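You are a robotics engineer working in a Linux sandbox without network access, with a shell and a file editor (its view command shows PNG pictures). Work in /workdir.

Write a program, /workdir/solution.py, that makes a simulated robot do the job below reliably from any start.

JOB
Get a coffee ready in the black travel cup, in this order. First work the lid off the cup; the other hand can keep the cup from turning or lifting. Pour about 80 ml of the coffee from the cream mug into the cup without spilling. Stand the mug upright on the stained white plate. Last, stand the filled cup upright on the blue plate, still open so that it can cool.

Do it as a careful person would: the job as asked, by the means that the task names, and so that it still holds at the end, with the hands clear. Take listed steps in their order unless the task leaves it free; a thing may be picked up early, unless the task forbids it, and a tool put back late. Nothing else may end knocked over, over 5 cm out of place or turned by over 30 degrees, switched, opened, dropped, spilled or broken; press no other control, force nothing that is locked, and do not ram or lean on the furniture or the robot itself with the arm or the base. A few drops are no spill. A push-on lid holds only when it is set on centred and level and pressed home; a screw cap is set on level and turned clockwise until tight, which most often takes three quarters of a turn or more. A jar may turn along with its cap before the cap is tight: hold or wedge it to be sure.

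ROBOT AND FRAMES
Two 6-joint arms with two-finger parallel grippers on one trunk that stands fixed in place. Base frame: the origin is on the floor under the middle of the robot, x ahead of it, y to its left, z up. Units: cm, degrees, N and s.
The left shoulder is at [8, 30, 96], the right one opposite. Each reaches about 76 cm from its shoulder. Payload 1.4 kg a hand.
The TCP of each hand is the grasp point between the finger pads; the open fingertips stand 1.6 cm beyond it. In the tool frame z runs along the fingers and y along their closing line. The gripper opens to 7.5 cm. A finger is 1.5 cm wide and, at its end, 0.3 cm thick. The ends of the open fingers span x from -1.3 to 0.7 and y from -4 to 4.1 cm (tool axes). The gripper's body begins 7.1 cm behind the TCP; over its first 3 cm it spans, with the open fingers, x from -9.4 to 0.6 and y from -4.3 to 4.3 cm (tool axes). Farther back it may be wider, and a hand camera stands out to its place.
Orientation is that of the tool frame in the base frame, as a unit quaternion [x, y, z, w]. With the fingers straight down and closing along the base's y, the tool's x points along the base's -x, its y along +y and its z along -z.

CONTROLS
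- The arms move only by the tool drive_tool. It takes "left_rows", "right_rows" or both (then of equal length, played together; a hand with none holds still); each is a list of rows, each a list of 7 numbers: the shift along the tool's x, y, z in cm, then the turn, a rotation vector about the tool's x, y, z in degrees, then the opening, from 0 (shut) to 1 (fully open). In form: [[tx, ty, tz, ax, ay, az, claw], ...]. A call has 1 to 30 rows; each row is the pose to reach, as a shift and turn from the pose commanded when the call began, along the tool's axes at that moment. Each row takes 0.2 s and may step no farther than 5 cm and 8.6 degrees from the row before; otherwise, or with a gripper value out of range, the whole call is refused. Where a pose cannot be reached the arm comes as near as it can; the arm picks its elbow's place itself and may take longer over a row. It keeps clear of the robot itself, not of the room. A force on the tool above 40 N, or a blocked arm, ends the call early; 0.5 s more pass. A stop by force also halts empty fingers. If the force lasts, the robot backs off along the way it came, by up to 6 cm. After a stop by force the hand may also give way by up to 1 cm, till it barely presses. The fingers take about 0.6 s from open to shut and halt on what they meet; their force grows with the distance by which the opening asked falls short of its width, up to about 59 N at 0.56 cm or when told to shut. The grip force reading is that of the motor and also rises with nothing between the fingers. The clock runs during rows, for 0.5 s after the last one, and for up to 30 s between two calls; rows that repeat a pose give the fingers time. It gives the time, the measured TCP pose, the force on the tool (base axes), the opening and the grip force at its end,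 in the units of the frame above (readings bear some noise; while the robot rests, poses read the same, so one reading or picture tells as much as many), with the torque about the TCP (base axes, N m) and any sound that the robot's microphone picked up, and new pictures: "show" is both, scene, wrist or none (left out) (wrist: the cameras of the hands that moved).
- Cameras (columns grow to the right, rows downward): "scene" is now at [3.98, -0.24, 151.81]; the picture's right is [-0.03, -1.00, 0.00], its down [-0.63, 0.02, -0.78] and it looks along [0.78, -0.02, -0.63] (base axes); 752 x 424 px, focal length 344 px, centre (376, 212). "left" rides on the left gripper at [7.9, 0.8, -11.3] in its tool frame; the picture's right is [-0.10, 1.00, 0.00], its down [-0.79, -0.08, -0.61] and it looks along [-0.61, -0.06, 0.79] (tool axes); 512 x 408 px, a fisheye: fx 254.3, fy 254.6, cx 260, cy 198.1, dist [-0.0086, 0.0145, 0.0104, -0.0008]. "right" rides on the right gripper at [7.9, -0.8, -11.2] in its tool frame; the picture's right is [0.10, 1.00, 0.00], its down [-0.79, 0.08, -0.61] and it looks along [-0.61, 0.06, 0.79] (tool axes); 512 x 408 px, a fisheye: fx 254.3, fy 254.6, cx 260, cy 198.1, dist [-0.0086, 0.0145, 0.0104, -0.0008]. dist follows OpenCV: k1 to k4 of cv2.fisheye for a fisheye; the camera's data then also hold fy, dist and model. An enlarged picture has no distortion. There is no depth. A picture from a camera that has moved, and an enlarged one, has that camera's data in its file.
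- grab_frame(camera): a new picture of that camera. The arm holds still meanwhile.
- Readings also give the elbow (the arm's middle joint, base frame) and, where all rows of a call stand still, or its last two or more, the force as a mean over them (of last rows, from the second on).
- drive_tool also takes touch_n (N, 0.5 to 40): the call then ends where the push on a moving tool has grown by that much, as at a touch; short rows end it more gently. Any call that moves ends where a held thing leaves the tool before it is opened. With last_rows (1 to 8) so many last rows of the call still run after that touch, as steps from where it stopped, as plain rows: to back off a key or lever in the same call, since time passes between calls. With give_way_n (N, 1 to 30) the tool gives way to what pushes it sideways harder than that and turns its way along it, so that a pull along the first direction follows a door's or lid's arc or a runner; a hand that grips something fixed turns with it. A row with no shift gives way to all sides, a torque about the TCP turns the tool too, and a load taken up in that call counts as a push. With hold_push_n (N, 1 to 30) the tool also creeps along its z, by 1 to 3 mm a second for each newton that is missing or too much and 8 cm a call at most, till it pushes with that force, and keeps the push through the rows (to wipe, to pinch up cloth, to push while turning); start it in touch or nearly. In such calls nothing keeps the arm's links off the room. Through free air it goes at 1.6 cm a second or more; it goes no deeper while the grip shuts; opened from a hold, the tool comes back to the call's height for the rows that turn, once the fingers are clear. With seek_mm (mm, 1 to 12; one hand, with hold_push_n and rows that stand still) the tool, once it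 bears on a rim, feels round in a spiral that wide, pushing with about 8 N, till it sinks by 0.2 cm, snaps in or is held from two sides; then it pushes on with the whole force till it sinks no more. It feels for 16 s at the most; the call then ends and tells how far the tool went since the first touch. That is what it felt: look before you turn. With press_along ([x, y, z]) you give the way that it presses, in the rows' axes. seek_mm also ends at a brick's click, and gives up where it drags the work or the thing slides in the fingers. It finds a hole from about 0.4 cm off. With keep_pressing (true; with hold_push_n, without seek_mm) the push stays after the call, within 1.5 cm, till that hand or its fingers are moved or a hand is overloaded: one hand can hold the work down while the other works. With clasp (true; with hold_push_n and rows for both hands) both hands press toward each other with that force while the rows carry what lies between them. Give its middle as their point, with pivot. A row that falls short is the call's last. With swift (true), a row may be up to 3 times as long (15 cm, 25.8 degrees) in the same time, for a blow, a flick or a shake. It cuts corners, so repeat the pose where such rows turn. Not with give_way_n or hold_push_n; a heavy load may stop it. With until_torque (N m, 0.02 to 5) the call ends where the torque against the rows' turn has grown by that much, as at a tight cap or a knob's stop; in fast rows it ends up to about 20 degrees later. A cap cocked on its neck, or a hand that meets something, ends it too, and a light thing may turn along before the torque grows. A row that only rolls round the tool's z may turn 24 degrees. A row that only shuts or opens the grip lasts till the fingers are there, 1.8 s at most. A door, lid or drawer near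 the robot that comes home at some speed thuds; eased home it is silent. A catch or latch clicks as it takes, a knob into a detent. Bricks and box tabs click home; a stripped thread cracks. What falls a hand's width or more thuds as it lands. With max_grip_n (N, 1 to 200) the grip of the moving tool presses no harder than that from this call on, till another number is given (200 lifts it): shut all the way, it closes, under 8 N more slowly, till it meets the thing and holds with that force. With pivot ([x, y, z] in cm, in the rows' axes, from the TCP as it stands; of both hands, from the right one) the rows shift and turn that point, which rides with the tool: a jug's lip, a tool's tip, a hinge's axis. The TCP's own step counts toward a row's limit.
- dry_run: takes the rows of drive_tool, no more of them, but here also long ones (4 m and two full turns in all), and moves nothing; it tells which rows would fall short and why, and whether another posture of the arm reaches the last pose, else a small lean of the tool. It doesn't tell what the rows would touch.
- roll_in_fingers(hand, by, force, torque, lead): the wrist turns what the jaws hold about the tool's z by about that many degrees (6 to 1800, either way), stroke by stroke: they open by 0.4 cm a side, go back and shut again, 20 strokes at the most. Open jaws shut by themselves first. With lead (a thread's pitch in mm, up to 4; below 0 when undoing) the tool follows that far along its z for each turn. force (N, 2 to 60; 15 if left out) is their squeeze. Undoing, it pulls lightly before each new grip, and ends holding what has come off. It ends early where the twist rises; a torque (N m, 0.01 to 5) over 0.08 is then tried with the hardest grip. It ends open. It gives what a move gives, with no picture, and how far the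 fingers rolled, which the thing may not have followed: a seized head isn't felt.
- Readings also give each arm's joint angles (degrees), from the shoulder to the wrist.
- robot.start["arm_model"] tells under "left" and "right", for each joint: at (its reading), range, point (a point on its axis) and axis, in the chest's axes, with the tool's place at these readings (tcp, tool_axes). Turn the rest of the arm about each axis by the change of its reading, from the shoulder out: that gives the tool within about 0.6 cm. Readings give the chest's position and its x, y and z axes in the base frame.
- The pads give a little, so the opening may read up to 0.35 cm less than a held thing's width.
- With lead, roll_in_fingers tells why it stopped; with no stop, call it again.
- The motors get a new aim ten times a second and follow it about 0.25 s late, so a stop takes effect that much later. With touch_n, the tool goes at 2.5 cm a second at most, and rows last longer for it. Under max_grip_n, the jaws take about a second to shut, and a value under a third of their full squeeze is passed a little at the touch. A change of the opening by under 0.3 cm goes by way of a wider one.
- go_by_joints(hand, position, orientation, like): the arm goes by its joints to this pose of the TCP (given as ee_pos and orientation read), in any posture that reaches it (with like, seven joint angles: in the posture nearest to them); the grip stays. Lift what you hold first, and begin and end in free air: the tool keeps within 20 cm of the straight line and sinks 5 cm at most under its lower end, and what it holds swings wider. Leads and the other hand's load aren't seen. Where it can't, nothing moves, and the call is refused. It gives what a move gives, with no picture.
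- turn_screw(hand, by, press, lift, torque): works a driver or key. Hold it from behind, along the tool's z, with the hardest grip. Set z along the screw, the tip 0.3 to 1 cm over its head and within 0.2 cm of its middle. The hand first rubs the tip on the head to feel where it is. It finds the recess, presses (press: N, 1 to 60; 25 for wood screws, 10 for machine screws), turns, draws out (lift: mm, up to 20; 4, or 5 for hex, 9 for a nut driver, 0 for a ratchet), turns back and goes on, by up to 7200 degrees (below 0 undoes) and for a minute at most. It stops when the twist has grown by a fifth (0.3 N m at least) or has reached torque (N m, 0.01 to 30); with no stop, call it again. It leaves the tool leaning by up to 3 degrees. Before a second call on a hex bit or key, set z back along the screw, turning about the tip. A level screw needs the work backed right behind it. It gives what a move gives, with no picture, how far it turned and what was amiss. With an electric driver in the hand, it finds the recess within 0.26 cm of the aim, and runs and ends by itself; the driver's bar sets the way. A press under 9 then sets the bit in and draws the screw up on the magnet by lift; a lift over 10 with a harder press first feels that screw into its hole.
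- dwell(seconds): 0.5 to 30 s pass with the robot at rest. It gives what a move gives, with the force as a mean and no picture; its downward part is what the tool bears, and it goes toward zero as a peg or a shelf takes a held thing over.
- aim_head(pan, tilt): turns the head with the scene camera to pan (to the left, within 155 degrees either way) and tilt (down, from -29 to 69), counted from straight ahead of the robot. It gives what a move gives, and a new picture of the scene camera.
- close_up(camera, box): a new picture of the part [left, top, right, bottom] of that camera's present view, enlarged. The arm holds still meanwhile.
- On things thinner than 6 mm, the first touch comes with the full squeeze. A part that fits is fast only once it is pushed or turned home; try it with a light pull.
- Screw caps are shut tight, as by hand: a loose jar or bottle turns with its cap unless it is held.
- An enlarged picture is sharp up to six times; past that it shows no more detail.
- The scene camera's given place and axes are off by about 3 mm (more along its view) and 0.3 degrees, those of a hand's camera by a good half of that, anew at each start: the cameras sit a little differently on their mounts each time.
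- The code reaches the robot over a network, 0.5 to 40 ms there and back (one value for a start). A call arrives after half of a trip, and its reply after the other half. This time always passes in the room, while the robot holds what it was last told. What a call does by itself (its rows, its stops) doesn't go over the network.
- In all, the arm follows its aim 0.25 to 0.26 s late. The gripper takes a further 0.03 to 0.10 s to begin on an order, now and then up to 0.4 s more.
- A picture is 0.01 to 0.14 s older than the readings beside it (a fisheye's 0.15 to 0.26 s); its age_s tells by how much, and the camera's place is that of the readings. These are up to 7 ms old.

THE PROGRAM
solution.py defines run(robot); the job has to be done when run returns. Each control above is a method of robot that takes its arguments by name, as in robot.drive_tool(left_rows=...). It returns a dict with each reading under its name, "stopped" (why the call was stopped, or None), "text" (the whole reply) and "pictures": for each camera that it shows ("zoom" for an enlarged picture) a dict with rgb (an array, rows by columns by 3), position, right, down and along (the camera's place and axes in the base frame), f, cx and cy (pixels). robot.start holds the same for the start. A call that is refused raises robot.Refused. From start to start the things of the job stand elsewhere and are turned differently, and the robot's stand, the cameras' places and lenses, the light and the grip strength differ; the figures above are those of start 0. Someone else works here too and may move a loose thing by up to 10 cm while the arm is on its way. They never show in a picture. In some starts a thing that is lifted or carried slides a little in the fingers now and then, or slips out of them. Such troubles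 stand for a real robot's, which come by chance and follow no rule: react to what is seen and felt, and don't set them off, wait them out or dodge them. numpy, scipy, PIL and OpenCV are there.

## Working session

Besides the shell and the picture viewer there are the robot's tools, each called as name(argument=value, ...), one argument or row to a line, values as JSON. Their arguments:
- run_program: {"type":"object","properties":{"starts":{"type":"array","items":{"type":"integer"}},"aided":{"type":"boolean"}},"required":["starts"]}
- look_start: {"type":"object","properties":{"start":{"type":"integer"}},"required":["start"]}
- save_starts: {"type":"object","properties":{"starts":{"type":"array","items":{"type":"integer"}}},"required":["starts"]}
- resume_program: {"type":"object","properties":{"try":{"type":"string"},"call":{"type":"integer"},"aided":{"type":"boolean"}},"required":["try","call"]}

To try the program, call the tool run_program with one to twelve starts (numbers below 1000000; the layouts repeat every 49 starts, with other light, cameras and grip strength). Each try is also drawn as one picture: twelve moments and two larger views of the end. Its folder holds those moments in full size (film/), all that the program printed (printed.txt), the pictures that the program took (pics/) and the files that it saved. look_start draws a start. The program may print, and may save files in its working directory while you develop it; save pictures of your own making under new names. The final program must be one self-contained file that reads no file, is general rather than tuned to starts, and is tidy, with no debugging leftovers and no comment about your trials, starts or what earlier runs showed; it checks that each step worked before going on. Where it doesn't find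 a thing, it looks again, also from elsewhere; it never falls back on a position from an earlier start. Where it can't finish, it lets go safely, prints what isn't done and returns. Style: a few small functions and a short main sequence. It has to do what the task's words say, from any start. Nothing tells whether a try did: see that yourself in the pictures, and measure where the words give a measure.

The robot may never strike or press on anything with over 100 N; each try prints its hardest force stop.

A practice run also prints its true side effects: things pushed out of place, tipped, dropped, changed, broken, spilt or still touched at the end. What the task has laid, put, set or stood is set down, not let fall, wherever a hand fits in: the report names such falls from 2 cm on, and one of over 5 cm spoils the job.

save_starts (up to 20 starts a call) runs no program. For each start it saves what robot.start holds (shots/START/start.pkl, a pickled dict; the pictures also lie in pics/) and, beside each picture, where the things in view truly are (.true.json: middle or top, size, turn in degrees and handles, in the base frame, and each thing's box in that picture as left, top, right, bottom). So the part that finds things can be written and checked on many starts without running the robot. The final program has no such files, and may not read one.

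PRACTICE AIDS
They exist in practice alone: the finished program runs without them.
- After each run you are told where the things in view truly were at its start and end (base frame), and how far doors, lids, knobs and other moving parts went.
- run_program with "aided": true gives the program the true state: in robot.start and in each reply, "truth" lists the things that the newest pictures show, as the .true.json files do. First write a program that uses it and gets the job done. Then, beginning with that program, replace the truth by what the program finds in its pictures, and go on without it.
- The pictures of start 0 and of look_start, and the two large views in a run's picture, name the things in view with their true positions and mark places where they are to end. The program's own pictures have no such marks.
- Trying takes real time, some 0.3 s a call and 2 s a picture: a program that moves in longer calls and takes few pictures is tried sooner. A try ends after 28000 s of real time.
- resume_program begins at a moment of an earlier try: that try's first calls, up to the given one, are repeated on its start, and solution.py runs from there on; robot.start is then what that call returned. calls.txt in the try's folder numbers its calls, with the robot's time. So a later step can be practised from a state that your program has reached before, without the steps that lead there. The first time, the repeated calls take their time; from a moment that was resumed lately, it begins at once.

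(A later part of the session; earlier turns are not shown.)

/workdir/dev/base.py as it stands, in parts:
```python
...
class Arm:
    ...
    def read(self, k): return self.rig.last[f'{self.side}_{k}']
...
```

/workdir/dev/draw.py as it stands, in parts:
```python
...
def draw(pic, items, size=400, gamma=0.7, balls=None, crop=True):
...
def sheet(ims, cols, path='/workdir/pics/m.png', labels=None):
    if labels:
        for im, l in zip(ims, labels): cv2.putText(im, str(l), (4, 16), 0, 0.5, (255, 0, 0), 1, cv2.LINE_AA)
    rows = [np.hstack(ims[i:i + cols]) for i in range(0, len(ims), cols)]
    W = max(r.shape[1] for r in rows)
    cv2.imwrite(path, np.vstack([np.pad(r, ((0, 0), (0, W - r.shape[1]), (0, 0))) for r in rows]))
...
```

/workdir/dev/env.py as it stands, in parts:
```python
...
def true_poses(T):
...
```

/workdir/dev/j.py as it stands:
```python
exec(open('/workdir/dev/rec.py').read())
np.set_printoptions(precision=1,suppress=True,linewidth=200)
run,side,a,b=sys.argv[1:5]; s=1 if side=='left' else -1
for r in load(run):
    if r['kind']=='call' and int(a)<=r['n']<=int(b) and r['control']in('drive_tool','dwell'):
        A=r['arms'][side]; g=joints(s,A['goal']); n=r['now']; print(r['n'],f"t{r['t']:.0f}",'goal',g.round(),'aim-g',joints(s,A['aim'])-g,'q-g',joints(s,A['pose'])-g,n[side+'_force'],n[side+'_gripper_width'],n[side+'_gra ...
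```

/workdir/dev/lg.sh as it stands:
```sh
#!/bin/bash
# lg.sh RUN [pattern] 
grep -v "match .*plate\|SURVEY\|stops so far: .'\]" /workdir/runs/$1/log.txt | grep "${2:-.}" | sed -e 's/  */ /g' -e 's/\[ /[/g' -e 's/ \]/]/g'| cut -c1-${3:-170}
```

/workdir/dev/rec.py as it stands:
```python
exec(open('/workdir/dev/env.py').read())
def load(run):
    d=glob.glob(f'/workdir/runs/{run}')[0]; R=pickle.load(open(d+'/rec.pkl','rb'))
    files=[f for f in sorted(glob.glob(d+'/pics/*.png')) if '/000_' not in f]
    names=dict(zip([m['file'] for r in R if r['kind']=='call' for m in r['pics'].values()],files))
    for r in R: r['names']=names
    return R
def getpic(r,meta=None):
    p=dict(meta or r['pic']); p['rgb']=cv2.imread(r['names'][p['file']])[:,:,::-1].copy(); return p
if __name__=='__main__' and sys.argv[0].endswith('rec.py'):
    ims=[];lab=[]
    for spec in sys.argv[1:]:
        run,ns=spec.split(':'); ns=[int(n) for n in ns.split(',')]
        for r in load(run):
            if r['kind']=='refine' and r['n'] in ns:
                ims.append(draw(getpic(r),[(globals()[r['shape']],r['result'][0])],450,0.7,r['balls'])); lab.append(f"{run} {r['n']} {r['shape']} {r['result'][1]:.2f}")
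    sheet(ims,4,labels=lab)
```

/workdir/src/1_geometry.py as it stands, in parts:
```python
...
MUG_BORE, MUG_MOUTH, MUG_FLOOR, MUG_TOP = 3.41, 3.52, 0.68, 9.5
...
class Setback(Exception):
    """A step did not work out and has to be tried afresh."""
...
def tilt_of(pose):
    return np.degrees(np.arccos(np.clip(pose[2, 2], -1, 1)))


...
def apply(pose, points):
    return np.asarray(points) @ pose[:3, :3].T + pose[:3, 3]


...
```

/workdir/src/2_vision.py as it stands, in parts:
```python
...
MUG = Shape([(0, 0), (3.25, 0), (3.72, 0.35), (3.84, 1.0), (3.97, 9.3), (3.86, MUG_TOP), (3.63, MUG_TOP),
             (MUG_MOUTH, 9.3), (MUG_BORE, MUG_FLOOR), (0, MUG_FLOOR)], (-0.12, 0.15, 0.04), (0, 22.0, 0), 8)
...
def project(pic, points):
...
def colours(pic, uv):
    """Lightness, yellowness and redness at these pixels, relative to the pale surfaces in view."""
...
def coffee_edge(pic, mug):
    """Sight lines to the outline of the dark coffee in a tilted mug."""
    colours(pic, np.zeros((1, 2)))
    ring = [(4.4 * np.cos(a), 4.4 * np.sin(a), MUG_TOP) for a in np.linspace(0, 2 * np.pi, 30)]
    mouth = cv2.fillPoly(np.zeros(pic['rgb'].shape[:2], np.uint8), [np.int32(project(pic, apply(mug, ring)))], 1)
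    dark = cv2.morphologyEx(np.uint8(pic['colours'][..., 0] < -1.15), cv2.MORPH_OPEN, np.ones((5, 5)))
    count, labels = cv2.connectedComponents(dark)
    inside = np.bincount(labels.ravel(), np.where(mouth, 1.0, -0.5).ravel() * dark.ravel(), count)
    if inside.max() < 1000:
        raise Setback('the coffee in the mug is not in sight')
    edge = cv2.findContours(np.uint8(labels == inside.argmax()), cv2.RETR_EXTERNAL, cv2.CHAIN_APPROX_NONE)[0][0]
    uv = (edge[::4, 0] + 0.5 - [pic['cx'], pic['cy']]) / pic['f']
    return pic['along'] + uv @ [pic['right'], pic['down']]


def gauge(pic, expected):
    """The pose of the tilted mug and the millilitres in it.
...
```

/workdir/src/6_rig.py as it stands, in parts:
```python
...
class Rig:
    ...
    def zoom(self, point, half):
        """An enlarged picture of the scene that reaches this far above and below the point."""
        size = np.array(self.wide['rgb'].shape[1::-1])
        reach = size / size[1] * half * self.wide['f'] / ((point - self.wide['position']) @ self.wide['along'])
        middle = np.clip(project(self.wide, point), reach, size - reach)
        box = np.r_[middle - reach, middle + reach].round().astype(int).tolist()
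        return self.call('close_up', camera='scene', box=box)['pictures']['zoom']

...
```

```bash
cd /workdir; dev/lg.sh 024_start14
```

```text
[0] start t 183.8 q [-28. 30.9 73.9 18.4 1.1 0.5] read (64.8,-0.6,7.4;153) 6.3 true [61.7 0.1 0.2] 2 hid [-2.6 0.4 -7.2]
[1] dwell t 184.9 q [-28.1 31.1 75.8 22.4 1.2 0.5] read (62.8,0.4,3.8;153) 0.5 true [61.9 -0.1 1.9] 2 hid [-0.9 -0.4 -2.]
[2] dwell t 185.9 q [-28.2 31. 75.4 22.5 1.2 0.5] read (62.9,0.3,4.2;152) 0.8 true [62.6 -0.6 3.9] 1 hid [-0.3 -0.9 -0.4]
[3] dwell t 186.9 q [-28.2 31. 75.3 22.5 1.2 0.5] read (62.9,0.2,4.2;152) 0.8 true [62.6 -0.6 3.9] 1 hid [-0.3 -0.9 -0.4]
[4] still t 187.8 q [-28.2 31.1 75.3 22.6 1.2 0.5] read (62.9,0.2,4.3;152) 0.8 true [62.6 -0.6 3.9] 1 hid [-0.3 -0.8 -0.4]
[5] still t 188.7 q [-28.2 31. 75.4 22.4 1.3 0.4] read (62.9,0.2,4.3;153) 0.9 true [62.6 -0.6 3.9] 1 hid [-0.3 -0.8 -0.4]
[6] tiny t 189.4 q [-28.4 31. 74.3 23.4 1.1 0.4] read (62.9,-0.0,4.8;152) 0.9 true [62.5 -0.9 4.4] 1 hid [-0.3 -0.9 -0.4]
[7] tiny t 190.1 q [-28.4 31.1 73.4 24.4 1.1 0.4] read (62.8,-0.1,5.1;152) 0.7 true [62.5 -0.9 4.7] 1 hid [-0.3 -0.8 -0.4]
[8] tiny t 190.8 q [-28.4 31.1 72.7 25.1 1.1 0.4] read (62.8,-0.1,5.4;152) 0.7 true [62.5 -0.9 5.] 1 hid [-0.3 -0.8 -0.4]
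[9] far t 193.0 q [-17.3 60. 26.6 44.5 -2.5 3.1] read (74.1,8.0,2.6;159) 1.4 true [74.7 7. 6.5] 3 hid [0.5 -1. 3.8]
[10] dwell t 194.0 q [-17.1 60.6 26.6 44.3 -2.6 3.] read (74.3,8.1,1.9;159) 1.9 true [74.3 7.2 3.7] 1 hid [-0.1 -0.9 1.8]
[11] dwell t 195.0 q [-17.1 60.9 26.6 44. -2.5 3.1] read (74.3,8.1,1.6;159) 1.9 true [73.5 7.4 0.9] 3 hid [-1. -0.7 -0.8]
[12] dwell t 196.0 q [-17.1 60.9 26.6 44. -2.5 3.1] read (74.3,8.1,1.6;159) 1.9 true [73.5 7.4 0.9] 3 hid [-1. -0.7 -0.8]
[13] still t 196.9 q [-17.1 60.9 26.6 44. -2.5 3.1] read (74.3,8.1,1.6;159) 1.9 true [73.5 7.4 0.9] 3 hid [-1. -0.7 -0.8]
[14] still t 197.8 q [-17.1 60.9 26.6 44. -2.5 3.1] read (74.3,8.1,1.7;159) 1.9 true [73.5 7.4 0.9] 3 hid [-0.9 -0.7 -0.8]
[15] tiny t 198.5 q [-17.1 60.4 26.6 44.1 -2.6 3.1] read (74.3,8.1,2.2;159) 1.6 true [73.4 7.4 1.5] 2 hid [-1. -0.7 -0.7]
[16] tiny t 199.4 q [-17.2 59.7 27.4 44. -2.5 3.] read (74.1,8.0,2.4;159) 1.5 true [73.4 7.5 2.1] 2 hid [-0.8 -0.5 -0.4]
[18] near slowly t 205.5 q [-28.4 32. 70.2 27.6 0.6 0.4] read (62.8,-0.2,5.5;152) 0.2 true [62.5 -1.2 5.] 1 hid [-0.3 -1. -0.5]
[19] dwell t 206.5 q [-28.4 32.1 70.1 27.7 0.5 0.5] read (62.8,-0.2,5.4;152) 0.4 true [62.5 -1.2 5.] 1 hid [-0.3 -1. -0.4]
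[20] dwell t 207.5 q [-28.4 32.1 70.1 27.7 0.5 0.5] read (62.7,-0.2,5.4;152) 0.4 true [62.5 -1.2 5.] 1 hid [-0.3 -1. -0.5]
[21] still t 208.4 q [-28.4 32.1 70.1 27.7 0.5 0.5] read (62.7,-0.2,5.4;152) 0.4 true [62.5 -1.2 5.] 1 hid [-0.3 -1. -0.5]
[22] tiny t 209.1 q [-28.4 32.1 70. 27.8 0.6 0.5] read (62.7,-0.3,5.4;152) 0.4 true [62.4 -1.2 5.] 1 hid [-0.4 -0.9 -0.5]
[23] mid t 210.7 q [-19.7 35.2 63.6 29.9 -0.3 1.4] read (68.0,7.8,6.6;159) 0.9 true [67.7 7. 6.3] 1 hid [-0.3 -0.9 -0.3]
[24] dwell t 211.7 q [-19.7 35.2 63.5 30. -0.2 1.3] read (68.0,7.9,6.6;159) 0.9 true [67.7 7. 6.3] 1 hid [-0.3 -0.9 -0.4]
[25] dwell t 212.7 q [-19.7 35.2 63.5 30. -0.2 1.3] read (68.0,7.9,6.6;159) 0.9 true [67.7 7. 6.3] 1 hid [-0.3 -0.9 -0.4]
[26] still t 213.6 q [-19.7 35.2 63.5 30. -0.2 1.3] read (68.0,7.9,6.7;159) 0.9 true [67.7 7. 6.3] 1 hid [-0.3 -0.9 -0.4]
[27] tiny t 214.3 q [-19.7 35.2 62.8 30.5 -0.2 1.3] read (68.1,7.9,7.0;159) 1.0 true [67.7 6.9 6.6] 1 hid [-0.3 -1. -0.4]
[28] close t 216.6 q [-10.9 0.7 104.6 23.7 -7.2 7.] read (55.4,17.8,8.5;159) 0.9 true [55.2 17. 8.1] 3 hid [-0.1 -0.8 -0.4]
[29] dwell t 217.6 q [-10.9 0.7 104.6 23.7 -7.2 7.] read (55.4,17.8,8.5;159) 0.9 true [55.2 17. 8.1] 3 hid [-0.1 -0.8 -0.4]
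[30] dwell t 218.6 q [-10.9 0.7 104.7 23.7 -7.2 7.] read (55.4,17.8,8.5;159) 0.9 true [55.2 17. 8.1] 3 hid [-0.1 -0.8 -0.4]
[31] still t 219.6 q [-10.9 0.7 104.7 23.7 -7.2 7.] read (55.4,17.8,8.5;159) 0.9 true [55.2 17.1 8.1] 3 hid [-0.1 -0.7 -0.4]
[32] tiny t 220.3 q [-10.8 0.7 104.6 24.5 -7.4 7.] read (55.1,17.8,8.2;159) 0.1 true [54.9 17.1 7.8] 4 hid [-0.2 -0.8 -0.5]
[33] tiny t 221.0 q [-10.8 0.7 104.5 25. -7.3 7.] read (55.0,17.8,8.1;159) 0.3 true [54.8 17.1 7.7] 4 hid [-0.2 -0.8 -0.4]
[33] END real 80 sim 221.0
```

```bash
cd /workdir
dev/lg.sh 020_start16 "gauge\|note\|stroke" 150; python dev/j.py 020_start16 left 103 124;  python dev/j.py 020_start16 left 157 172; cat runs/021_start16/log.txt runs/023_start16/log.txt | cut -c1-260
```

```text
[59] note ['heard: pop']
[111] gauge ml 89.3 tilt 38 34.2 lip d [-0.22 0.64 -0.4] turn [3.8 0.4 0.] true tilt 33
[114] gauge ml 121.5 tilt 48 46.2 lip d [-0.14 -0.08 -1.66] turn [1.8 -2.8 0.] true tilt 46
[117] gauge ml 136.0 tilt 52 51.2 lip d [0.75 0.04 -0.88] turn [0.8 0.4 -0.] true tilt 51
[119] note ['stops so far: 1', 'stopped in row 11 (left hand): the arm was blocked; the commanded pose is now the measured one']
[165] gauge ml 85.9 tilt 38 32.3 lip d [-0.9 0.75 -2.35] turn [5.9 -3.8 0.] true tilt 32
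[168] gauge ml 119.3 tilt 48 46.0 lip d [-0.02 -0.24 -1.77] turn [2.1 -2.2 0.] true tilt 46
[169] note ['stops so far: 2', 'stopped in row 2 (left hand): the arm was blocked; the commanded pose is now the measured one']
103 t166 goal [-50.   4. 108.  19.  36. -26.] aim-g [ 0.  -1.5 -1.4 -5.1  2.3  0. ] q-g [ 0.1  0.7 -0.1 -0.9 -0.3  0. ] [3.2, -3.2, -4.4] 1.38 59.9
104 t168 goal [-50.   4. 108.  19.  36. -26.] aim-g [ 0.  -1.5 -1.4 -5.1  2.3  0. ] q-g [ 0.1  0.7  0.  -1.  -0.2  0. ] [0.7, -0.4, -5.7] 1.38 59.9
106 t170 goal [-32.  -0. 114.   8. -10.   6.] aim-g [ 0.  -1.6 -1.6 -6.6 -0.5  0. ] q-g [-0.1 -1.   1.1 -1.2  0.1 -0.3] [-6.7, 3.2, -8.1] 1.38 59.9
109 t173 goal [-29.  10.  99.  10. -25.  50.] aim-g [-0.  -1.8 -1.6 -6.6 -1.1  0.2] q-g [-0.3 -0.8  0.3 -1.2  0.5 -0.6] [-6.5, 2.3, -6.1] 1.38 60.3
110 t176 goal [-30.  10. 101.   7. -28.  56.] aim-g [ 0.  -1.8 -1.6 -6.6 -1.2  0.2] q-g [ 0.1 -0.6 -0.6 -0.4  0.4 -0.7] [1.0, -0.3, -2.3] 1.38 60.1
112 t177 goal [-32.   9. 106.  -0. -27.  62.] aim-g [ 0.  -1.8 -1.7 -6.8 -1.   0.2] q-g [ 0.2  0.7 -1.3  0.7 -0.1 -0.5] [3.9, -1.2, -3.8] 1.38 59.7
113 t180 goal [-34.   5. 113.  -7. -23.  65.] aim-g [ 0.  -1.8 -1.7 -7.2 -0.8  0.3] q-g [ 0.2  0.6 -0.5 -0.3 -0.1 -0.2] [3.5, -2.7, -3.5] 1.38 59.8
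115 t181 goal [-32.   6. 111.  -7. -27.  65.] aim-g [ 0.  -1.8 -1.7 -7.1 -0.9  0.3] q-g [-0.1  0.1  0.8 -0.4  0.2  0.1] [-2.4, 0.8, -7.6] 1.38 59.7
116 t184 goal [-34.   4. 116. -14. -25.  68.] aim-g [ 0.  -1.8 -1.7 -7.3 -0.7  0.3] q-g [ 0.4  0.8 -0.6 -0.4 -0.4 -0.6] [4.4, -2.0, -3.1] 1.38 59.9
118 t185 goal [-33.   4. 111.  -6. -26.  65.] aim-g [ 0.  -1.7 -1.7 -7.1 -0.8  0.3] q-g [ 0.   0.8  0.4 -1.3  0.2  0.5] [-0.7, 0.4, -7.8] 1.38 59.9
119 t188 goal [-35.   2. 116. -12. -23.  69.] aim-g [ 0.  -1.7 -1.7 -7.4 -0.6  0.3] q-g [ 0.1  1.3  0.2  5.7  0.7 -0.6] [-0.8, 0.6, -2.1] 1.38 60.6
120 t190 goal [-31.   7. 103.   1. -29.  63.] aim-g [ 0.  -1.8 -1.7 -6.9 -1.   0.3] q-g [-0.2  0.5  1.6 -0.9  0.9  0.5] [-4.6, 2.3, -6.6] 1.38 60.4
121 t193 goal [-32.  -1. 110.  13. -10.   6.] aim-g [ 0.  -1.6 -1.6 -6.6 -0.5  0. ] q-g [-0.3  2.   0.3 -0.4 -0.1  0.6] [2.7, -2.4, -3.3] 1.38 59.5
122 t195 goal [-32.  -1. 110.  13. -10.   6.] aim-g [ 0.  -1.6 -1.6 -6.6 -0.5  0. ] q-g [-0.3  1.9  0.3 -0.4 -0.1  0.6] [4.0, -2.8, -3.4] 1.38 59.8
124 t197 goal [-50.   3. 107.  20.  36. -26.] aim-g [-0.  -1.5 -1.5 -5.1  2.3  0. ] q-g [ 0.3  0.4  1.2  0.6 -0.8 -0.4] [-2.2, 3.9, -7.0] 1.38 60.2
157 t246 goal [-49.   1. 112.  12.  33. -20.] aim-g [-0.  -1.5 -1.5 -5.7  1.9  0. ] q-g [ 0.3  1.5  0.9  0.7 -0.2 -1. ] [3.8, -4.3, -4.7] 1.38 59.5
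158 t248 goal [-49.   1. 112.  12.  33. -20.] aim-g [-0.  -1.5 -1.5 -5.7  1.9  0. ] q-g [ 0.3  1.5  0.8  0.8 -0.1 -1.1] [1.3, -0.4, -6.3] 1.38 60.1
160 t251 goal [-36.  -8. 122.   5.  -6.   4.] aim-g [-0.  -1.5 -1.7 -6.9 -0.3  0. ] q-g [-0.3  1.5  0.2  0.5  0.3 -0.3] [-1.1, -0.5, -5.4] 1.38 60.1
163 t254 goal [-32.   3. 108.   5. -24.  47.] aim-g [-0.  -1.7 -1.7 -6.8 -1.   0.3] q-g [-0.2  0.4  1.3 -0.2  0.6 -0.3] [-1.1, -1.0, -3.4] 1.38 60.0
164 t257 goal [-33.   3. 109.   3. -27.  54.] aim-g [ 0.  -1.7 -1.7 -6.9 -1.1  0.3] q-g [-0.   0.5  0.2  1.1  0.8 -0.3] [-1.4, 0.0, -2.3] 1.38 60.0
166 t258 goal [-33.   2. 112.  -6. -31.  61.] aim-g [-0.  -1.7 -1.7 -7.1 -0.9  0.4] q-g [ 0.1  1.  -0.1  1.3  0.5 -0.1] [2.3, -0.8, -0.2] 1.38 60.1
167 t261 goal [-36.  -1. 119. -11. -27.  64.] aim-g [-0.  -1.7 -1.7 -7.4 -0.7  0.4] q-g [ 0.3  1.7 -0.2  1.4 -0.3 -0.3] [3.4, -2.5, -4.1] 1.38 60.1
169 t263 goal [-34.  -1. 117. -11. -31.  64.] aim-g [ 0.  -1.7 -1.7 -7.2 -0.7  0.4] q-g [-0.5  2.3  2.2  6.7  1.9 -0.2] [0.3, 1.1, -1.5] 1.38 60.0
170 t264 goal [-32.   2. 110.  -5. -34.  62.] aim-g [-0.  -1.7 -1.7 -7.  -0.9  0.4] q-g [-0.1  0.2  1.5  0.4  0.8  0.5] [-4.6, 0.8, -6.1] 1.38 59.8
171 t268 goal [-36.  -9. 117.  10.  -6.   4.] aim-g [-0.  -1.5 -1.7 -6.9 -0.3  0. ] q-g [ 0.1  1.8  0.1 -0.8 -0.   0. ] [3.5, -3.3, -3.2] 1.38 59.9
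172 t270 goal [-36.  -9. 117.  10.  -6.   4.] aim-g [-0.  -1.5 -1.7 -6.9 -0.3  0. ] q-g [-0.   1.8  0.1 -0.7  0.1  0. ] [2.6, -2.3, -3.1] 1.38 60.4
[0] Traceback (most recent call last):
  File "solution.py", line 1227, in run
    _run(robot)
    ~~~~^^^^^^^
  File "solution.py", line 1239, in _run
    for k, v in {'left': {'goal': [[0.6459208022993995, 0.6035719808352069, 0.4674261236896842, 46.30149491408393], [0.550284146954346, 0.05627005309591704, -0.8330792511732065, -0.9103538473645907], [-0.5291253866217603, 0.7953204040355352, -0.295790094758302
                                                                                                                                                                                                                                                                    
AttributeError: property 'pose' of 'Arm' object has no setter

[0] END real 0 sim 184.9
[0] every row is in reach
[1] ok up lag 6.2 10.3 q [0.1 2.1 2.5 5.6 1.  0.1]
[1] == 41.4 -9.1 6 95
[2] ok to lag 6.2 10.2 q [0.1 2.2 2.4 5.6 0.8 0.1]
[3] ok back lag 6.2 10.2 q [0.1 2.3 2.4 5.6 0.8 0.1]
[4] note ['stopped in row 11 (left hand): the arm was blocked; the commanded pose is now the measured one']
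[4] STOP fwd8 11 stopped in row 11 (left hand): the arm was blocked; the commanded pose is now the measured one before lag 6.2 10.2 q [0.1 2.3 2.4 5.6 0.8 0.1] q [-35.  -0. 105.   1. -23.  69.]
[5] ok back lag 6.6 11.6 q [-0.3  1.7  2.8  7.1  1.9  0.3]
[6] note ['stopped in row 23 (left hand): the arm was blocked; the commanded pose is now the measured one']
[6] STOP fwd20 23 stopped in row 23 (left hand): the arm was blocked; the commanded pose is now the measured one before lag 6.6 11.6 q [-0.3  1.7  2.8  7.1  1.9  0.3] q [-35.  -0. 105.   1. -23.  69.]
[7] ok back lag 6.7 11.5 q [-0.2  1.8  2.8  6.8  2.1 -0. ]
[8] ok fwd0 lag 7.4 13.1 q [ 0.3  2.9  1.8  8.1  1.2 -0.5]
[9] note ['stopped in row 20 (left hand): the arm was blocked; the commanded pose is now the measured one']
[9] STOP still 20 stopped in row 20 (left hand): the arm was blocked; the commanded pose is now the measured one before lag 7.4 13.1 q [ 0.3  2.9  1.8  8.1  1.2 -0.5] q [-35.  -0. 105.   1. -23.  69.]
[10] ok slowup lag 6.3 10.8 q [ 0.1  1.9  2.8  6.   0.8 -0.1]
[11] ok up lag 6.2 10.7 q [ 0.1  1.8  2.9  5.9  0.9 -0.1]
[11] == 37.8 -9.5 6 95
[12] ok to lag 6.8 12.5 q [ 0.6  3.3  1.1  8.   0.6 -0. ]
[13] ok back lag 6.9 12.6 q [0.6 3.4 0.9 8.3 0.6 0.1]
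[14] note ['stopped in row 11 (left hand): the arm was blocked; the commanded pose is now the measured one']
[14] STOP fwd8 11 stopped in row 11 (left hand): the arm was blocked; the commanded pose is now the measured one before lag 6.9 12.6 q [0.6 3.4 0.9 8.3 0.6 0.1] q [-39.  -6. 110.   1. -19.  67.]
[15] ok back lag 8.0 14.0 q [-0.3  2.2  3.2  8.7  1.5  0.6]
[16] note ['stopped in row 23 (left hand): the arm was blocked; the commanded pose is now the measured one']
[16] STOP fwd20 23 stopped in row 23 (left hand): the arm was blocked; the commanded pose is now the measured one before lag 8.0 14.0 q [-0.3  2.2  3.2  8.7  1.5  0.6] q [-39.  -6. 110.   1. -19.  67.]
[17] ok back lag 9.4 17.3 q [ 0.2  3.   2.8 11.6  1.3  0.4]
[18] ok fwd0 lag 9.7 18.3 q [ 0.3  3.8  1.8 12.4  0.7 -0.6]
[19] ok still lag 9.7 18.3 q [ 0.3  3.7  1.9 12.4  0.7 -0.6]
[20] ok slowup lag 9.7 17.9 q [ 0.1  3.7  2.5 11.5  0.8 -0.7]
[21] ok up lag 9.4 17.2 q [ 0.1  3.4  2.5 11.1  0.8 -0.7]
[21] == 41.4 -9.1 6 115
[22] ok to lag 9.1 17.3 q [ 0.3  3.2  2.1 12.  -0.4 -0.6]
[23] ok back lag 9.1 17.3 q [ 0.3  3.2  2.1 12.  -0.4 -0.6]
[24] ok fwd8 lag 10.1 19.0 q [ 0.4  4.3  1.8 13.  -0.5 -1.8]
[25] ok back lag 9.5 17.3 q [ 0.   3.1  3.2 11.1 -0.1 -0.7]
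[26] ok fwd20 lag 9.9 19.2 q [ 0.1  4.2  1.4 13.8 -0.6 -1.9]
[27] ok back lag 9.5 17.7 q [-0.2  3.   3.  11.7  0.2 -0.8]
[28] note ['stopped in row 3 (left hand): the arm was blocked; the commanded pose is now the measured one']
[28] STOP fwd0 3 stopped in row 3 (left hand): the arm was blocked; the commanded pose is now the measured one before lag 9.5 17.7 q [-0.2  3.   3.  11.7  0.2 -0.8] q [-47.  -5. 110.   0.   7.  60.]
[29] ok still lag 5.3 10.1 q [ 0.   1.7  1.7  6.8 -0.5 -0.3]
[30] ok slowup lag 6.6 11.4 q [-0.1  2.1  3.4  6.  -0.4 -0.2]
[31] ok up lag 6.4 11.4 q [ 0.1  2.   3.3  6.  -0.7 -0.1]
[31] == 56 -9 6 115
[32] ok to lag 8.3 12.8 q [-0.6  2.2  4.   6.6  1.   0.7]
[33] ok back lag 8.3 12.7 q [-0.6  2.2  4.1  6.5  1.   0.7]
[34] note ['stopped in row 11 (left hand): the arm was blocked; the commanded pose is now the measured one']
[34] STOP fwd8 11 stopped in row 11 (left hand): the arm was blocked; the commanded pose is now the measured one before lag 8.3 12.7 q [-0.6  2.2  4.1  6.5  1.   0.7] q [-32.  20.  82.   3.  -6.  64.]
[35] ok back lag 8.4 13.0 q [-0.1  2.5  3.8  6.8  0.7  0.1]
[36] note ['stopped in row 23 (left hand): the arm was blocked; the commanded pose is now the measured one']
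[36] STOP fwd20 23 stopped in row 23 (left hand): the arm was blocked; the commanded pose is now the measured one before lag 8.4 13.0 q [-0.1  2.5  3.8  6.8  0.7  0.1] q [-32.  20.  82.   3.  -6.  64.]
[37] note ['stopped in row 8 (left hand): the arm was blocked; the commanded pose is now the measured one']
[37] STOP back 8 stopped in row 8 (left hand): the arm was blocked; the commanded pose is now the measured one before lag 6.4 11.0 q [ 0.   2.   1.7  7.2  0.2 -0.3] q [-31.  22.  75.  10.  -9.  59.]
[38] note ['stopped in row 10 (left hand): the arm was blocked; the commanded pose is now the measured one']
[38] STOP fwd0 10 stopped in row 10 (left hand): the arm was blocked; the commanded pose is now the measured one before lag 6.3 10.9 q [ 0.   2.   1.7  7.1  0.3 -0.2] q [-32.  20.  82.   3.  -6.  64.]
[39] ok still lag 6.5 11.2 q [ 0.   2.1  1.8  7.2  0.1 -0.3]
[40] ok slowup lag 7.1 11.5 q [-0.1  2.1  3.   6.4  0.2 -0.4]
[41] ok up lag 7.2 11.6 q [ 0.1  2.   3.4  6.1  0.  -0.3]
[41] == 52 -9 0 95
[42] ok to lag 6.4 11.4 q [-0.2  2.   1.7  7.4  1.7 -0.2]
[43] ok back lag 6.4 11.4 q [-0.1  2.   1.7  7.4  1.6 -0.2]
[44] ok fwd8 lag 8.6 14.2 q [ 0.1  3.9  1.7  8.   1.3 -0.8]
[45] ok back lag 6.4 10.3 q [-0.4  1.5  3.2  5.5  1.9  0. ]
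[46] note ['stopped in row 23 (left hand): the arm was blocked; the commanded pose is now the measured one']
[46] STOP fwd20 23 stopped in row 23 (left hand): the arm was blocked; the commanded pose is now the measured one before lag 6.4 10.3 q [-0.4  1.5  3.2  5.5  1.9  0. ] q [-27.  21.  93.  -7. -31.  71.]
[47] ok back lag 7.1 11.6 q [-0.3  2.3  2.7  6.5  2.4  0.1]
[48] ok fwd0 lag 8.2 13.5 q [ 0.   3.6  1.6  7.8  1.4 -0.6]
[49] ok still lag 8.2 13.5 q [-0.   3.6  1.6  7.8  1.5 -0.6]
[50] note ['stopped in row 20 (left hand): the arm was blocked; the commanded pose is now the measured one']
[50] STOP slowup 20 stopped in row 20 (left hand): the arm was blocked; the commanded pose is now the measured one before lag 8.2 13.5 q [-0.   3.6  1.6  7.8  1.5 -0.6] q [-27.  20.  89.  -2. -31.  71.]
[51] ok up lag 7.2 11.6 q [ 0.   2.5  2.9  6.   1.5 -0.2]
[51] == 32 -9 6 95
[52] ok to lag 5.9 11.8 q [ 0.3  3.4  0.1  8.   0.5 -0.6]
[53] ok back lag 6.0 11.8 q [ 0.3  3.4  0.2  8.   0.5 -0.6]
[54] note ['stopped in row 11 (left hand): the arm was blocked; the commanded pose is now the measured one']
[54] STOP fwd8 11 stopped in row 11 (left hand): the arm was blocked; the commanded pose is now the measured one before lag 6.0 11.8 q [ 0.3  3.4  0.2  8.   0.5 -0.6] q [-46. -16. 118.   3. -12.  65.]
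[55] ok back lag 7.8 14.4 q [-0.5  2.3  2.9  9.2  1.3  0.2]
[56] note ['stopped in row 23 (left hand): the arm was blocked; the commanded pose is now the measured one']
[56] STOP fwd20 23 stopped in row 23 (left hand): the arm was blocked; the commanded pose is now the measured one before lag 7.8 14.4 q [-0.5  2.3  2.9  9.2  1.3  0.2] q [-46. -16. 118.   3. -12.  65.]
[57] ok back lag 9.0 16.4 q [ 0.   2.8  3.3 10.4  0.9  0.5]
[58] ok fwd0 lag 9.3 18.3 q [ 0.2  3.8  1.6 12.8  0.5 -0.6]
[59] ok still lag 9.4 18.3 q [ 0.2  3.7  1.6 12.8  0.5 -0.6]
[60] ok slowup lag 9.4 17.4 q [ 0.1  3.3  2.9 11.   0.6 -0.5]
[61] ok up lag 8.9 16.7 q [ 0.2  3.2  2.4 11.   0.5 -0.5]
[61] == 44 3 5 95
[62] ok to lag 8.3 15.6 q [-0.8  2.8  2.  12.8  5.   4.4]
[63] ok back lag 8.3 15.6 q [-0.8  2.8  2.  12.9  5.   4.4]
[64] ok fwd8 lag 8.6 16.4 q [-0.3  3.4  1.1 14.3  3.6  4.6]
[65] ok back lag 8.0 14.5 q [-0.7  2.4  2.4 12.2  4.5  4.9]
[66] ok fwd20 lag 8.6 16.2 q [-0.   3.2  1.6 14.   3.   4.7]
[67] ok back lag 7.9 14.7 q [-0.5  2.3  2.1 12.9  4.4  5.1]
[68] ok fwd0 lag 8.6 16.7 q [-0.1  3.7  0.8 14.4  3.3  4.2]
[69] ok still lag 8.6 16.7 q [-0.1  3.7  0.9 14.3  3.3  4.2]
[70] ok slowup lag 8.9 16.2 q [-0.3  3.4  2.2 12.8  3.5  4.2]
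[71] ok up lag 8.0 14.9 q [-0.7  3.2  1.4 12.6  3.7  4.3]
[71] END real 988 sim 373.0
```

```bash
cd /workdir && cat dev/g1.py; cat dev/env.py; cat dev/draw.py
```

```text
exec(open('/workdir/dev/rec.py').read())
ims=[];lab=[]
ring=lambda r,z:[(r*np.cos(a),r*np.sin(a),z) for a in np.linspace(0,6.283,70)]
for run in sys.argv[1:]:
    for r in load(run):
        if r['kind']=='call' and r['truth']: T=true_poses(r['truth']).get('mug')
        if r['kind']=='gauge':
            p=getpic(r); M,v=gauge(p,r['expected'])
            print(run,r['n'],round(v,1),round(tilt_of(M),1),round(tilt_of(T)),(M-T)[:3,3])
            ims.append(draw(p,[apply(M,ring(MUG_MOUTH,9.4)),apply(M,ring(MUG_BORE,MUG_FLOOR))],450,0.6)); lab.append(f"{r['n']} {v:.0f}")
sheet(ims,4,labels=lab)
import glob,sys,time,os
for f in sorted(glob.glob('/workdir/src/[1-9]*.py'))+['/workdir/dev/draw.py']: exec(compile(open(f).read(),f,'exec'))
def true_poses(T):
    out={}
    for t in T:
        c=t['centre']
        if t['name']=='mug': out['mug']=shift(*c)@spin(z=t['yaw'])@spin(x=-t['tilt'])@shift(-1.8,0,-4.73)
        if t['name']=='travel cup': out['cup']=shift(c[0],c[1],c[2]-5)
        if t['name']=='travel cup lid': out['lid']=shift(c[0],c[1],c[2]-0.7)
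        if t['name']=='side plate': out['white plate' if c[1]>0 else 'blue plate']=standing(*c[:2])
    return out
def surveys(): return [(f.split('/')[-2],pickle.load(open(f,'rb'))) for f in sorted(glob.glob('/workdir/runs/*/survey.pkl'))]
import pickle
def draw(pic, items, size=400, gamma=0.7, balls=None, crop=True):
    z = 2
    im = cv2.resize((255 * (pic['rgb'][:, :, ::-1] / 255.) ** gamma).astype(np.uint8), None, fx=z, fy=z, interpolation=cv2.INTER_CUBIC)
    allu = []
    for it in items:
        if isinstance(it, tuple):
            _, uv, out = outline(pic, it[0], it[1], balls)
            if not len(uv): continue
            off, cl = edge_offsets(pic, it[0], uv, out, 3)
            cols = [(0, 200, 0) if abs(o) < 1.5 and c > 0.3 else (0, 0, 255) for o, c in zip(off, cl)]
        else:
            uv = project(pic, it); cols = [(255, 0, 255)] * len(uv)
        allu.append(uv)
        for u, c in zip(uv, cols):
            cv2.circle(im, tuple(np.int32(np.clip((u * z - 0.5) * 16, -1e6, 1e6)).tolist()), 26, c, -1, cv2.LINE_AA, 4)
    if crop and allu:
        uv = np.vstack(allu); c = (uv.min(0) + uv.max(0)) / 2 * z; h = min(1500, np.ptp(uv, axis=0).max() * z * 1.25)
        im = cv2.getRectSubPix(im, (int(h), int(h)), tuple(map(float, c)))
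    return cv2.resize(im, (size * im.shape[1] // im.shape[0], size), interpolation=cv2.INTER_AREA)
def sheet(ims, cols, path='/workdir/pics/m.png', labels=None):
    if labels:
        for im, l in zip(ims, labels): cv2.putText(im, str(l), (4, 16), 0, 0.5, (255, 0, 0), 1, cv2.LINE_AA)
    rows = [np.hstack(ims[i:i + cols]) for i in range(0, len(ims), cols)]
    W = max(r.shape[1] for r in rows)
    cv2.imwrite(path, np.vstack([np.pad(r, ((0, 0), (0, W - r.shape[1]), (0, 0))) for r in rows]))
NOB = np.zeros((0, 4))
np.set_printoptions(precision=2, suppress=True, linewidth=170)
```

```bash
cd /workdir && cat > dev/g2.py <<'E'
exec(open('/workdir/dev/rec.py').read())
ims=[];lab=[]
ring=lambda r,z:[(r*np.cos(a),r*np.sin(a),z) for a in np.linspace(0,6.283,30)]
for spec in sys.argv[1:]:
    run,ns=spec.split(':'); R=load(run)
    for n in map(int,ns.split(',')):
        c=[r for r in R if r['kind']=='call' and r['n']==n][0]; A=c['arms']['left']; E=A['goal']@inv(A['grasp']); p=getpic(c,c['pics']['zoom'])
        items=[p['position']+coffee_edge(p,E)]
        try:
            M,v=gauge(p,E); items+=[(MUG,M)]
        except Setback: M,v=E,0; items+=[apply(E,ring(5,9))]
        ims.append(draw(p,items,480,0.6)); lab.append(f"{run} {n} {v:.0f} {tilt_of(M):.0f}")
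sheet(ims,3,labels=lab)
E
python dev/g2.py 020_start7:141,144 020_start14:133,149 020_start16:117 020_start5:159
```

```text
(no output)
```

View /workdir/pics/m.png

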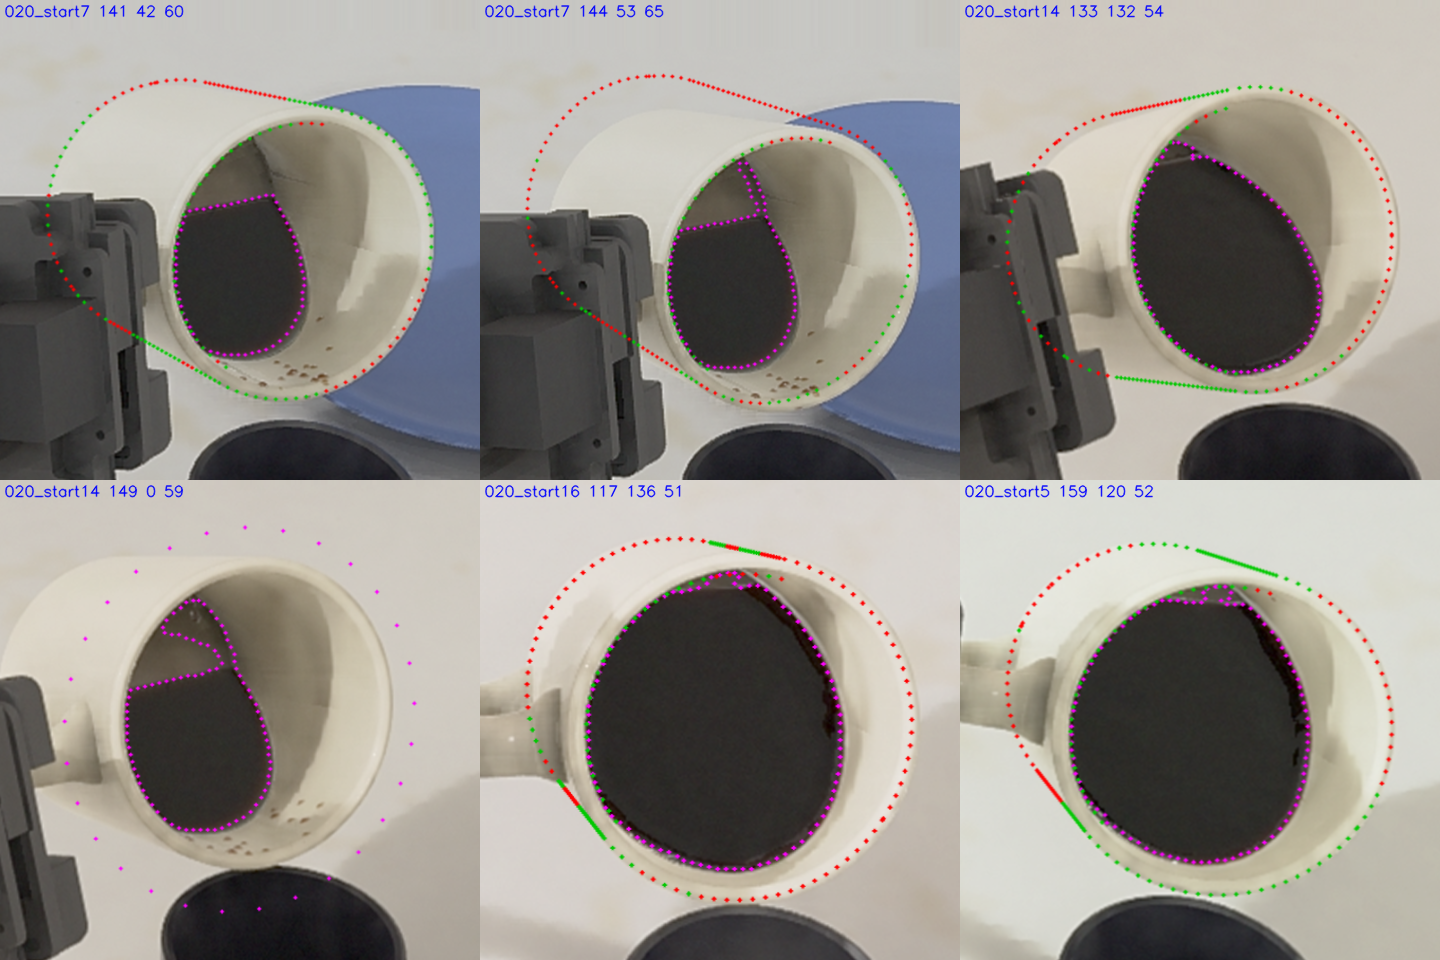

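```bash
cd /workdir && cat > dev/g3.py <<'E'
exec(open('/workdir/dev/rec.py').read())
def make(margin,grow):
  def coffee_edge(pic, mug):
    colours(pic, np.zeros((1, 2)))
    light = pic['colours'][..., 0]
    ring = [(4.4 * np.cos(a), 4.4 * np.sin(a), MUG_TOP) for a in np.linspace(0, 2 * np.pi, 30)]
    mouth = cv2.fillPoly(np.zeros(light.shape, np.uint8), [np.int32(project(pic, apply(mug, ring)))], 1)
    def blob(limit):
        dark = cv2.morphologyEx(np.uint8(light < limit), cv2.MORPH_OPEN, np.ones((5, 5)))
        count, labels = cv2.connectedComponents(dark)
        inside = np.bincount(labels.ravel(), np.where(mouth, 1.0, -0.5).ravel() * dark.ravel(), count)
        if inside.max() < 1000:
            raise Setback('the coffee in the mug is not in sight')
        return labels == inside.argmax()
    wide=blob(-1.15); own=np.median(light[wide]); make.own=own
    m=cv2.dilate(np.uint8(blob(own+margin)),np.ones((grow,grow)))&wide if margin else np.uint8(wide)
    edge = max(cv2.findContours(m, cv2.RETR_EXTERNAL, cv2.CHAIN_APPROX_NONE)[0],key=len)
    uv = (edge[::4, 0] + 0.5 - [pic['cx'], pic['cy']]) / pic['f']
    return pic['along'] + uv @ [pic['right'], pic['down']]
  return coffee_edge
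for run in sys.argv[1:]:
    R=load(run)
    for c in R:
        if c['kind']=='call' and c['control']=='close_up' and c['arms']['left']['weight']>3:
            A=c['arms']['left']; E=A['goal']@inv(A['grasp'])
            if tilt_of(E)<30: continue
            p=getpic(c,c['pics']['zoom']); T=true_poses(c['truth']).get('mug'); s=f"{run[4:]} {c['n']} T{tilt_of(T):.0f}"
            for a in ((0,0),(0.1,5),(0.15,5)):
                coffee_edge=make(*a)
                try: M,v=gauge(p,E); s+=f" | {v:5.1f} {tilt_of(M)-tilt_of(T):4.1f} {(apply(M,[0,0,4.7])-apply(T,[0,0,4.7])).round(1)}"
                except Setback: s+=' | fail'
            print(s.replace('  ',' '),round(float(make.own),2))
E
python dev/g3.py 020_start0 020_start5 020_start7 020_start10 020_start14 020_start16 019_start16 019_start65 019_start8
```

```text
start0 211 T40 | 123.8 -0.2 [-0.2 -0.1 0.2] | 123.8 -0.2 [-0.2 -0.1 0.2] | 123.8 -0.2 [-0.2 -0.1 0.2] -1.53
start0 214 T46 | 118.2 0.4 [-0.7 -0.1 0.5] | 117.9 0.6 [-0.7 -0.1 0.5] | 118.0 0.5 [-0.7 -0.1 0.5] -1.56
start0 217 T52 | 119.7 0.3 [-0.6 -0.  0.4] | 118.2 0.4 [-0.5 -0.  0.4] | 118.4 0.3 [-0.6 -0.  0.4] -1.56
start0 220 T52 | 121.6 -0.3 [-0.6 -0.  0.4] | 117.0 -0.1 [-0.8 -0.  0.6] | 117.8 -0.3 [-0.9 -0.  0.6] -1.56
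start0 221 T52 | 117.6 2.5 [-1.  0.2 0.9] | 19.6 -4.5 [ 0.1 -1. -0.4] | 116.6 2.5 [-0.9 0.2 0.9] -1.46
start0 225 T60 | 42.8 0.1 [-0.5 0.  0.5] | 40.1 0.2 [-0.4 -0.  0.4] | 42.3 0.5 [-0.2 -0.  0.2] -1.54
start0 228 T59 | 38.3 1.1 [-0.6 -0.  0.5] | 37.7 1.3 [-0.7 -0.  0.6] | 38.0 1.2 [-0.6 -0.  0.5] -1.56
start5 150 T37 | 95.9 0.5 [ 0.2 -0.4 0.3] | 97.1 0.4 [ 0.7 -0.4 -0.2] | 96.9 0.3 [ 0.6 -0.4 -0.1] -1.62
start5 153 T46 | 118.5 0.4 [-0.1 -0.3 0.2] | 118.8 0.4 [-0.1 -0.3 0.2] | 118.4 0.4 [-0.1 -0.3 0.2] -1.64
start5 156 T52 | 117.6 -0.6 [-0.2 -0.2 0.4] | 117.0 -0.4 [-0.1 -0.2 0.3] | 117.5 -0.6 [-0.2 -0.2 0.3] -1.64
start5 159 T52 | 119.7 0.3 [-0. -0.3 0.2] | 117.9 0.4 [ 0. -0.3 0.1] | 119.0 0.2 [ 0.1 -0.3 0.1] -1.64
start5 160 T52 | 119.1 2.7 [-0.6 -0.1 1. ] | fail | 110.9 3.6 [-0.5 -0.1 1. ] -1.63
start5 164 T59 | 39.9 0.2 [-0.3 -0.2 0.5] | 35.0 -0.1 [-0.6 -0.2 0.9] | 37.2 0.3 [-0.5 -0.2 0.7] -1.63
start5 167 T59 | 39.3 0.7 [-0.5 -0.2 0.8] | 34.6 0.2 [-0.9 -0.2 1.2] | 37.0 0.4 [-0.7 -0.3 0.9] -1.63
start7 127 T40 | 103.5 0.1 [ 0.1 0. -0.2] | 103.5 0.1 [ 0.1 0. -0.2] | 103.5 0.1 [ 0.1 0. -0.2] -1.47
start7 130 T47 | 115.9 0.3 [ 0.2 0.2 -0.2] | 114.5 0.6 [ 0.2 0.2 -0.2] | 115.5 0.3 [ 0.2 0.2 -0.2] -1.46
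start7 133 T52 | 117.8 0.3 [ 0.2 0.2 -0.1] | 118.0 0.6 [ 0.4 0.2 -0.3] | 116.5 0.5 [ 0.1 0.3 -0.1] -1.46
start7 136 T52 | 116.0 0.1 [ 0.3 0.2 -0.3] | 114.6 0.3 [ 0.3 0.2 -0.2] | 114.9 0.1 [ 0.3 0.2 -0.2] -1.46
start7 137 T52 | 17.0 -3.1 [-0.3 -0.8 -0.1] | 17.0 -3.1 [-0.3 -0.8 -0.1] | 17.0 -3.1 [-0.3 -0.8 -0.1] -1.28
start7 141 T59 | 42.1 0.8 [ 0.5 0.2 -0.3] | 39.4 1.1 [ 0.3 0.3 -0.1] | 41.7 0.9 [ 0.4 0.2 -0.2] -1.44
start7 144 T58 | 53.5 6.6 [0.1 0.8 0.7] | 39.9 1.4 [ 0.2 0.3 -0.1] | 41.8 1.2 [ 0.3 0.3 -0.2] -1.44
start10 228 T37 | 97.0 0.2 [ 0.1 -0.3 -0. ] | 97.0 0.1 [ 0.3 -0.3 -0.2] | 96.5 0.2 [ 0.2 -0.3 -0.1] -1.6
start10 231 T47 | 115.8 -0.3 [ 0.1 -0.1 -0.1] | 115.7 -0.2 [ 0.2 -0.1 -0.2] | 116.0 -0.3 [ 0.1 -0.1 -0.2] -1.61
start10 234 T52 | 117.3 0.2 [ 0.1 -0.1 -0.2] | 116.9 0.3 [ 0.3 -0.1 -0.4] | 117.8 0.1 [ 0.2 -0.1 -0.4] -1.61
start10 237 T52 | 120.2 -0.0 [ 0.2 -0.1 -0.3] | 115.3 0.6 [-0. -0.1 -0.1] | 116.0 0.2 [-0. -0.1 -0.1] -1.61
start10 238 T52 | 16.1 -1.4 [-0.2 -0.9 -0.8] | 15.7 0.3 [ 0. -1. -1.] | 15.8 -0.0 [-0. -1. -1.] -1.55
start10 242 T59 | 40.0 -0.3 [ 0.1 -0.1 0.1] | 35.9 -0.5 [-0.2 -0.1 0.3] | 38.7 -0.7 [-0. -0.1 0.2] -1.59
start10 245 T60 | 40.3 -0.9 [-0.2 0.  0.2] | 36.2 -0.8 [-0.4 0.  0.5] | 38.4 -0.7 [-0.3 0.  0.4] -1.59
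start10 248 T60 | 38.7 -0.5 [-0.6 0.  0.7] | 35.1 -1.1 [-0.7 0.  0.8] | 37.4 -1.2 [-0.7 0.  0.8] -1.6
start14 124 T40 | 124.1 0.4 [0.8 0.4 0.2] | 124.1 0.4 [0.8 0.4 0.2] | 124.1 0.4 [0.8 0.4 0.2] -1.5
start14 127 T47 | 118.3 0.7 [0. 0.5 0.8] | 117.5 0.7 [-0.  0.5 0.8] | 118.3 0.7 [0. 0.5 0.8] -1.52
start14 130 T51 | 121.6 0.8 [0.3 0.6 0.6] | 117.7 0.6 [0.1 0.6 0.7] | 118.3 0.6 [0.2 0.5 0.6] -1.5
start14 133 T52 | 131.7 1.6 [0.6 0.7 0.4] | 119.4 0.6 [0.4 0.6 0.5] | 121.0 0.6 [0.4 0.6 0.5] -1.5
start14 134 T52 | 114.5 4.6 [0.3 0.9 0.8] | 111.2 4.3 [0.2 0.9 0.9] | 114.5 4.6 [0.3 0.9 0.8] -1.31
start14 138 T57 | 56.4 1.2 [0.8 0.4 0.2] | 54.9 1.3 [0.8 0.4 0.2] | 56.5 1.1 [0.9 0.4 0.2] -1.5
start14 141 T58 | 51.8 0.8 [0.6 0.4 0.2] | 50.5 1.2 [0.6 0.4 0.3] | 51.8 0.8 [0.6 0.4 0.2] -1.5
start14 142 T58 | 16.4 -3.5 [ 0.4 -0.2 -0. ] | 16.4 -3.5 [ 0.4 -0.2 -0. ] | 16.4 -3.5 [ 0.4 -0.2 -0. ] -1.3
start14 146 T58 | 43.4 1.6 [0.5 0.5 0.3] | 42.0 2.0 [0.4 0.5 0.4] | 42.7 1.8 [0.5 0.5 0.4] -1.5
start14 149 T58 | fail | 43.0 2.3 [0.3 0.5 0.6] | 44.9 2.2 [0.6 0.5 0.4] -1.5
start16 111 T33 | 89.3 1.2 [ 0.3 -0.3 -0. ] | 88.9 1.2 [ 0.7 -0.4 -0.4] | 88.5 1.2 [ 0.2 -0.3 0. ] -1.62
start16 114 T46 | 121.5 0.2 [ 0.1 -0.1 0. ] | 121.4 0.4 [ 0.2 -0.1 -0.1] | 124.0 0.2 [ 0.3 -0.1 -0.2] -1.62
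start16 117 T51 | 136.0 0.2 [ 0.9 -0.2 -0.8] | 118.4 0.4 [ 0.1 -0. -0. ] | 119.7 0.2 [ 0.1 -0.1 -0. ] -1.62
start16 165 T32 | 85.9 0.3 [-0.3 -0.3 0.4] | 83.4 0.0 [-0.1 -0.3 0.2] | 83.4 0.1 [-0.1 -0.3 0.3] -1.64
start16 168 T46 | 119.3 -0.0 [ 0.1 -0.1 -0.1] | 118.3 0.3 [ 0.2 -0.1 -0.1] | 119.0 0.1 [ 0.1 -0.1 -0.1] -1.62
```

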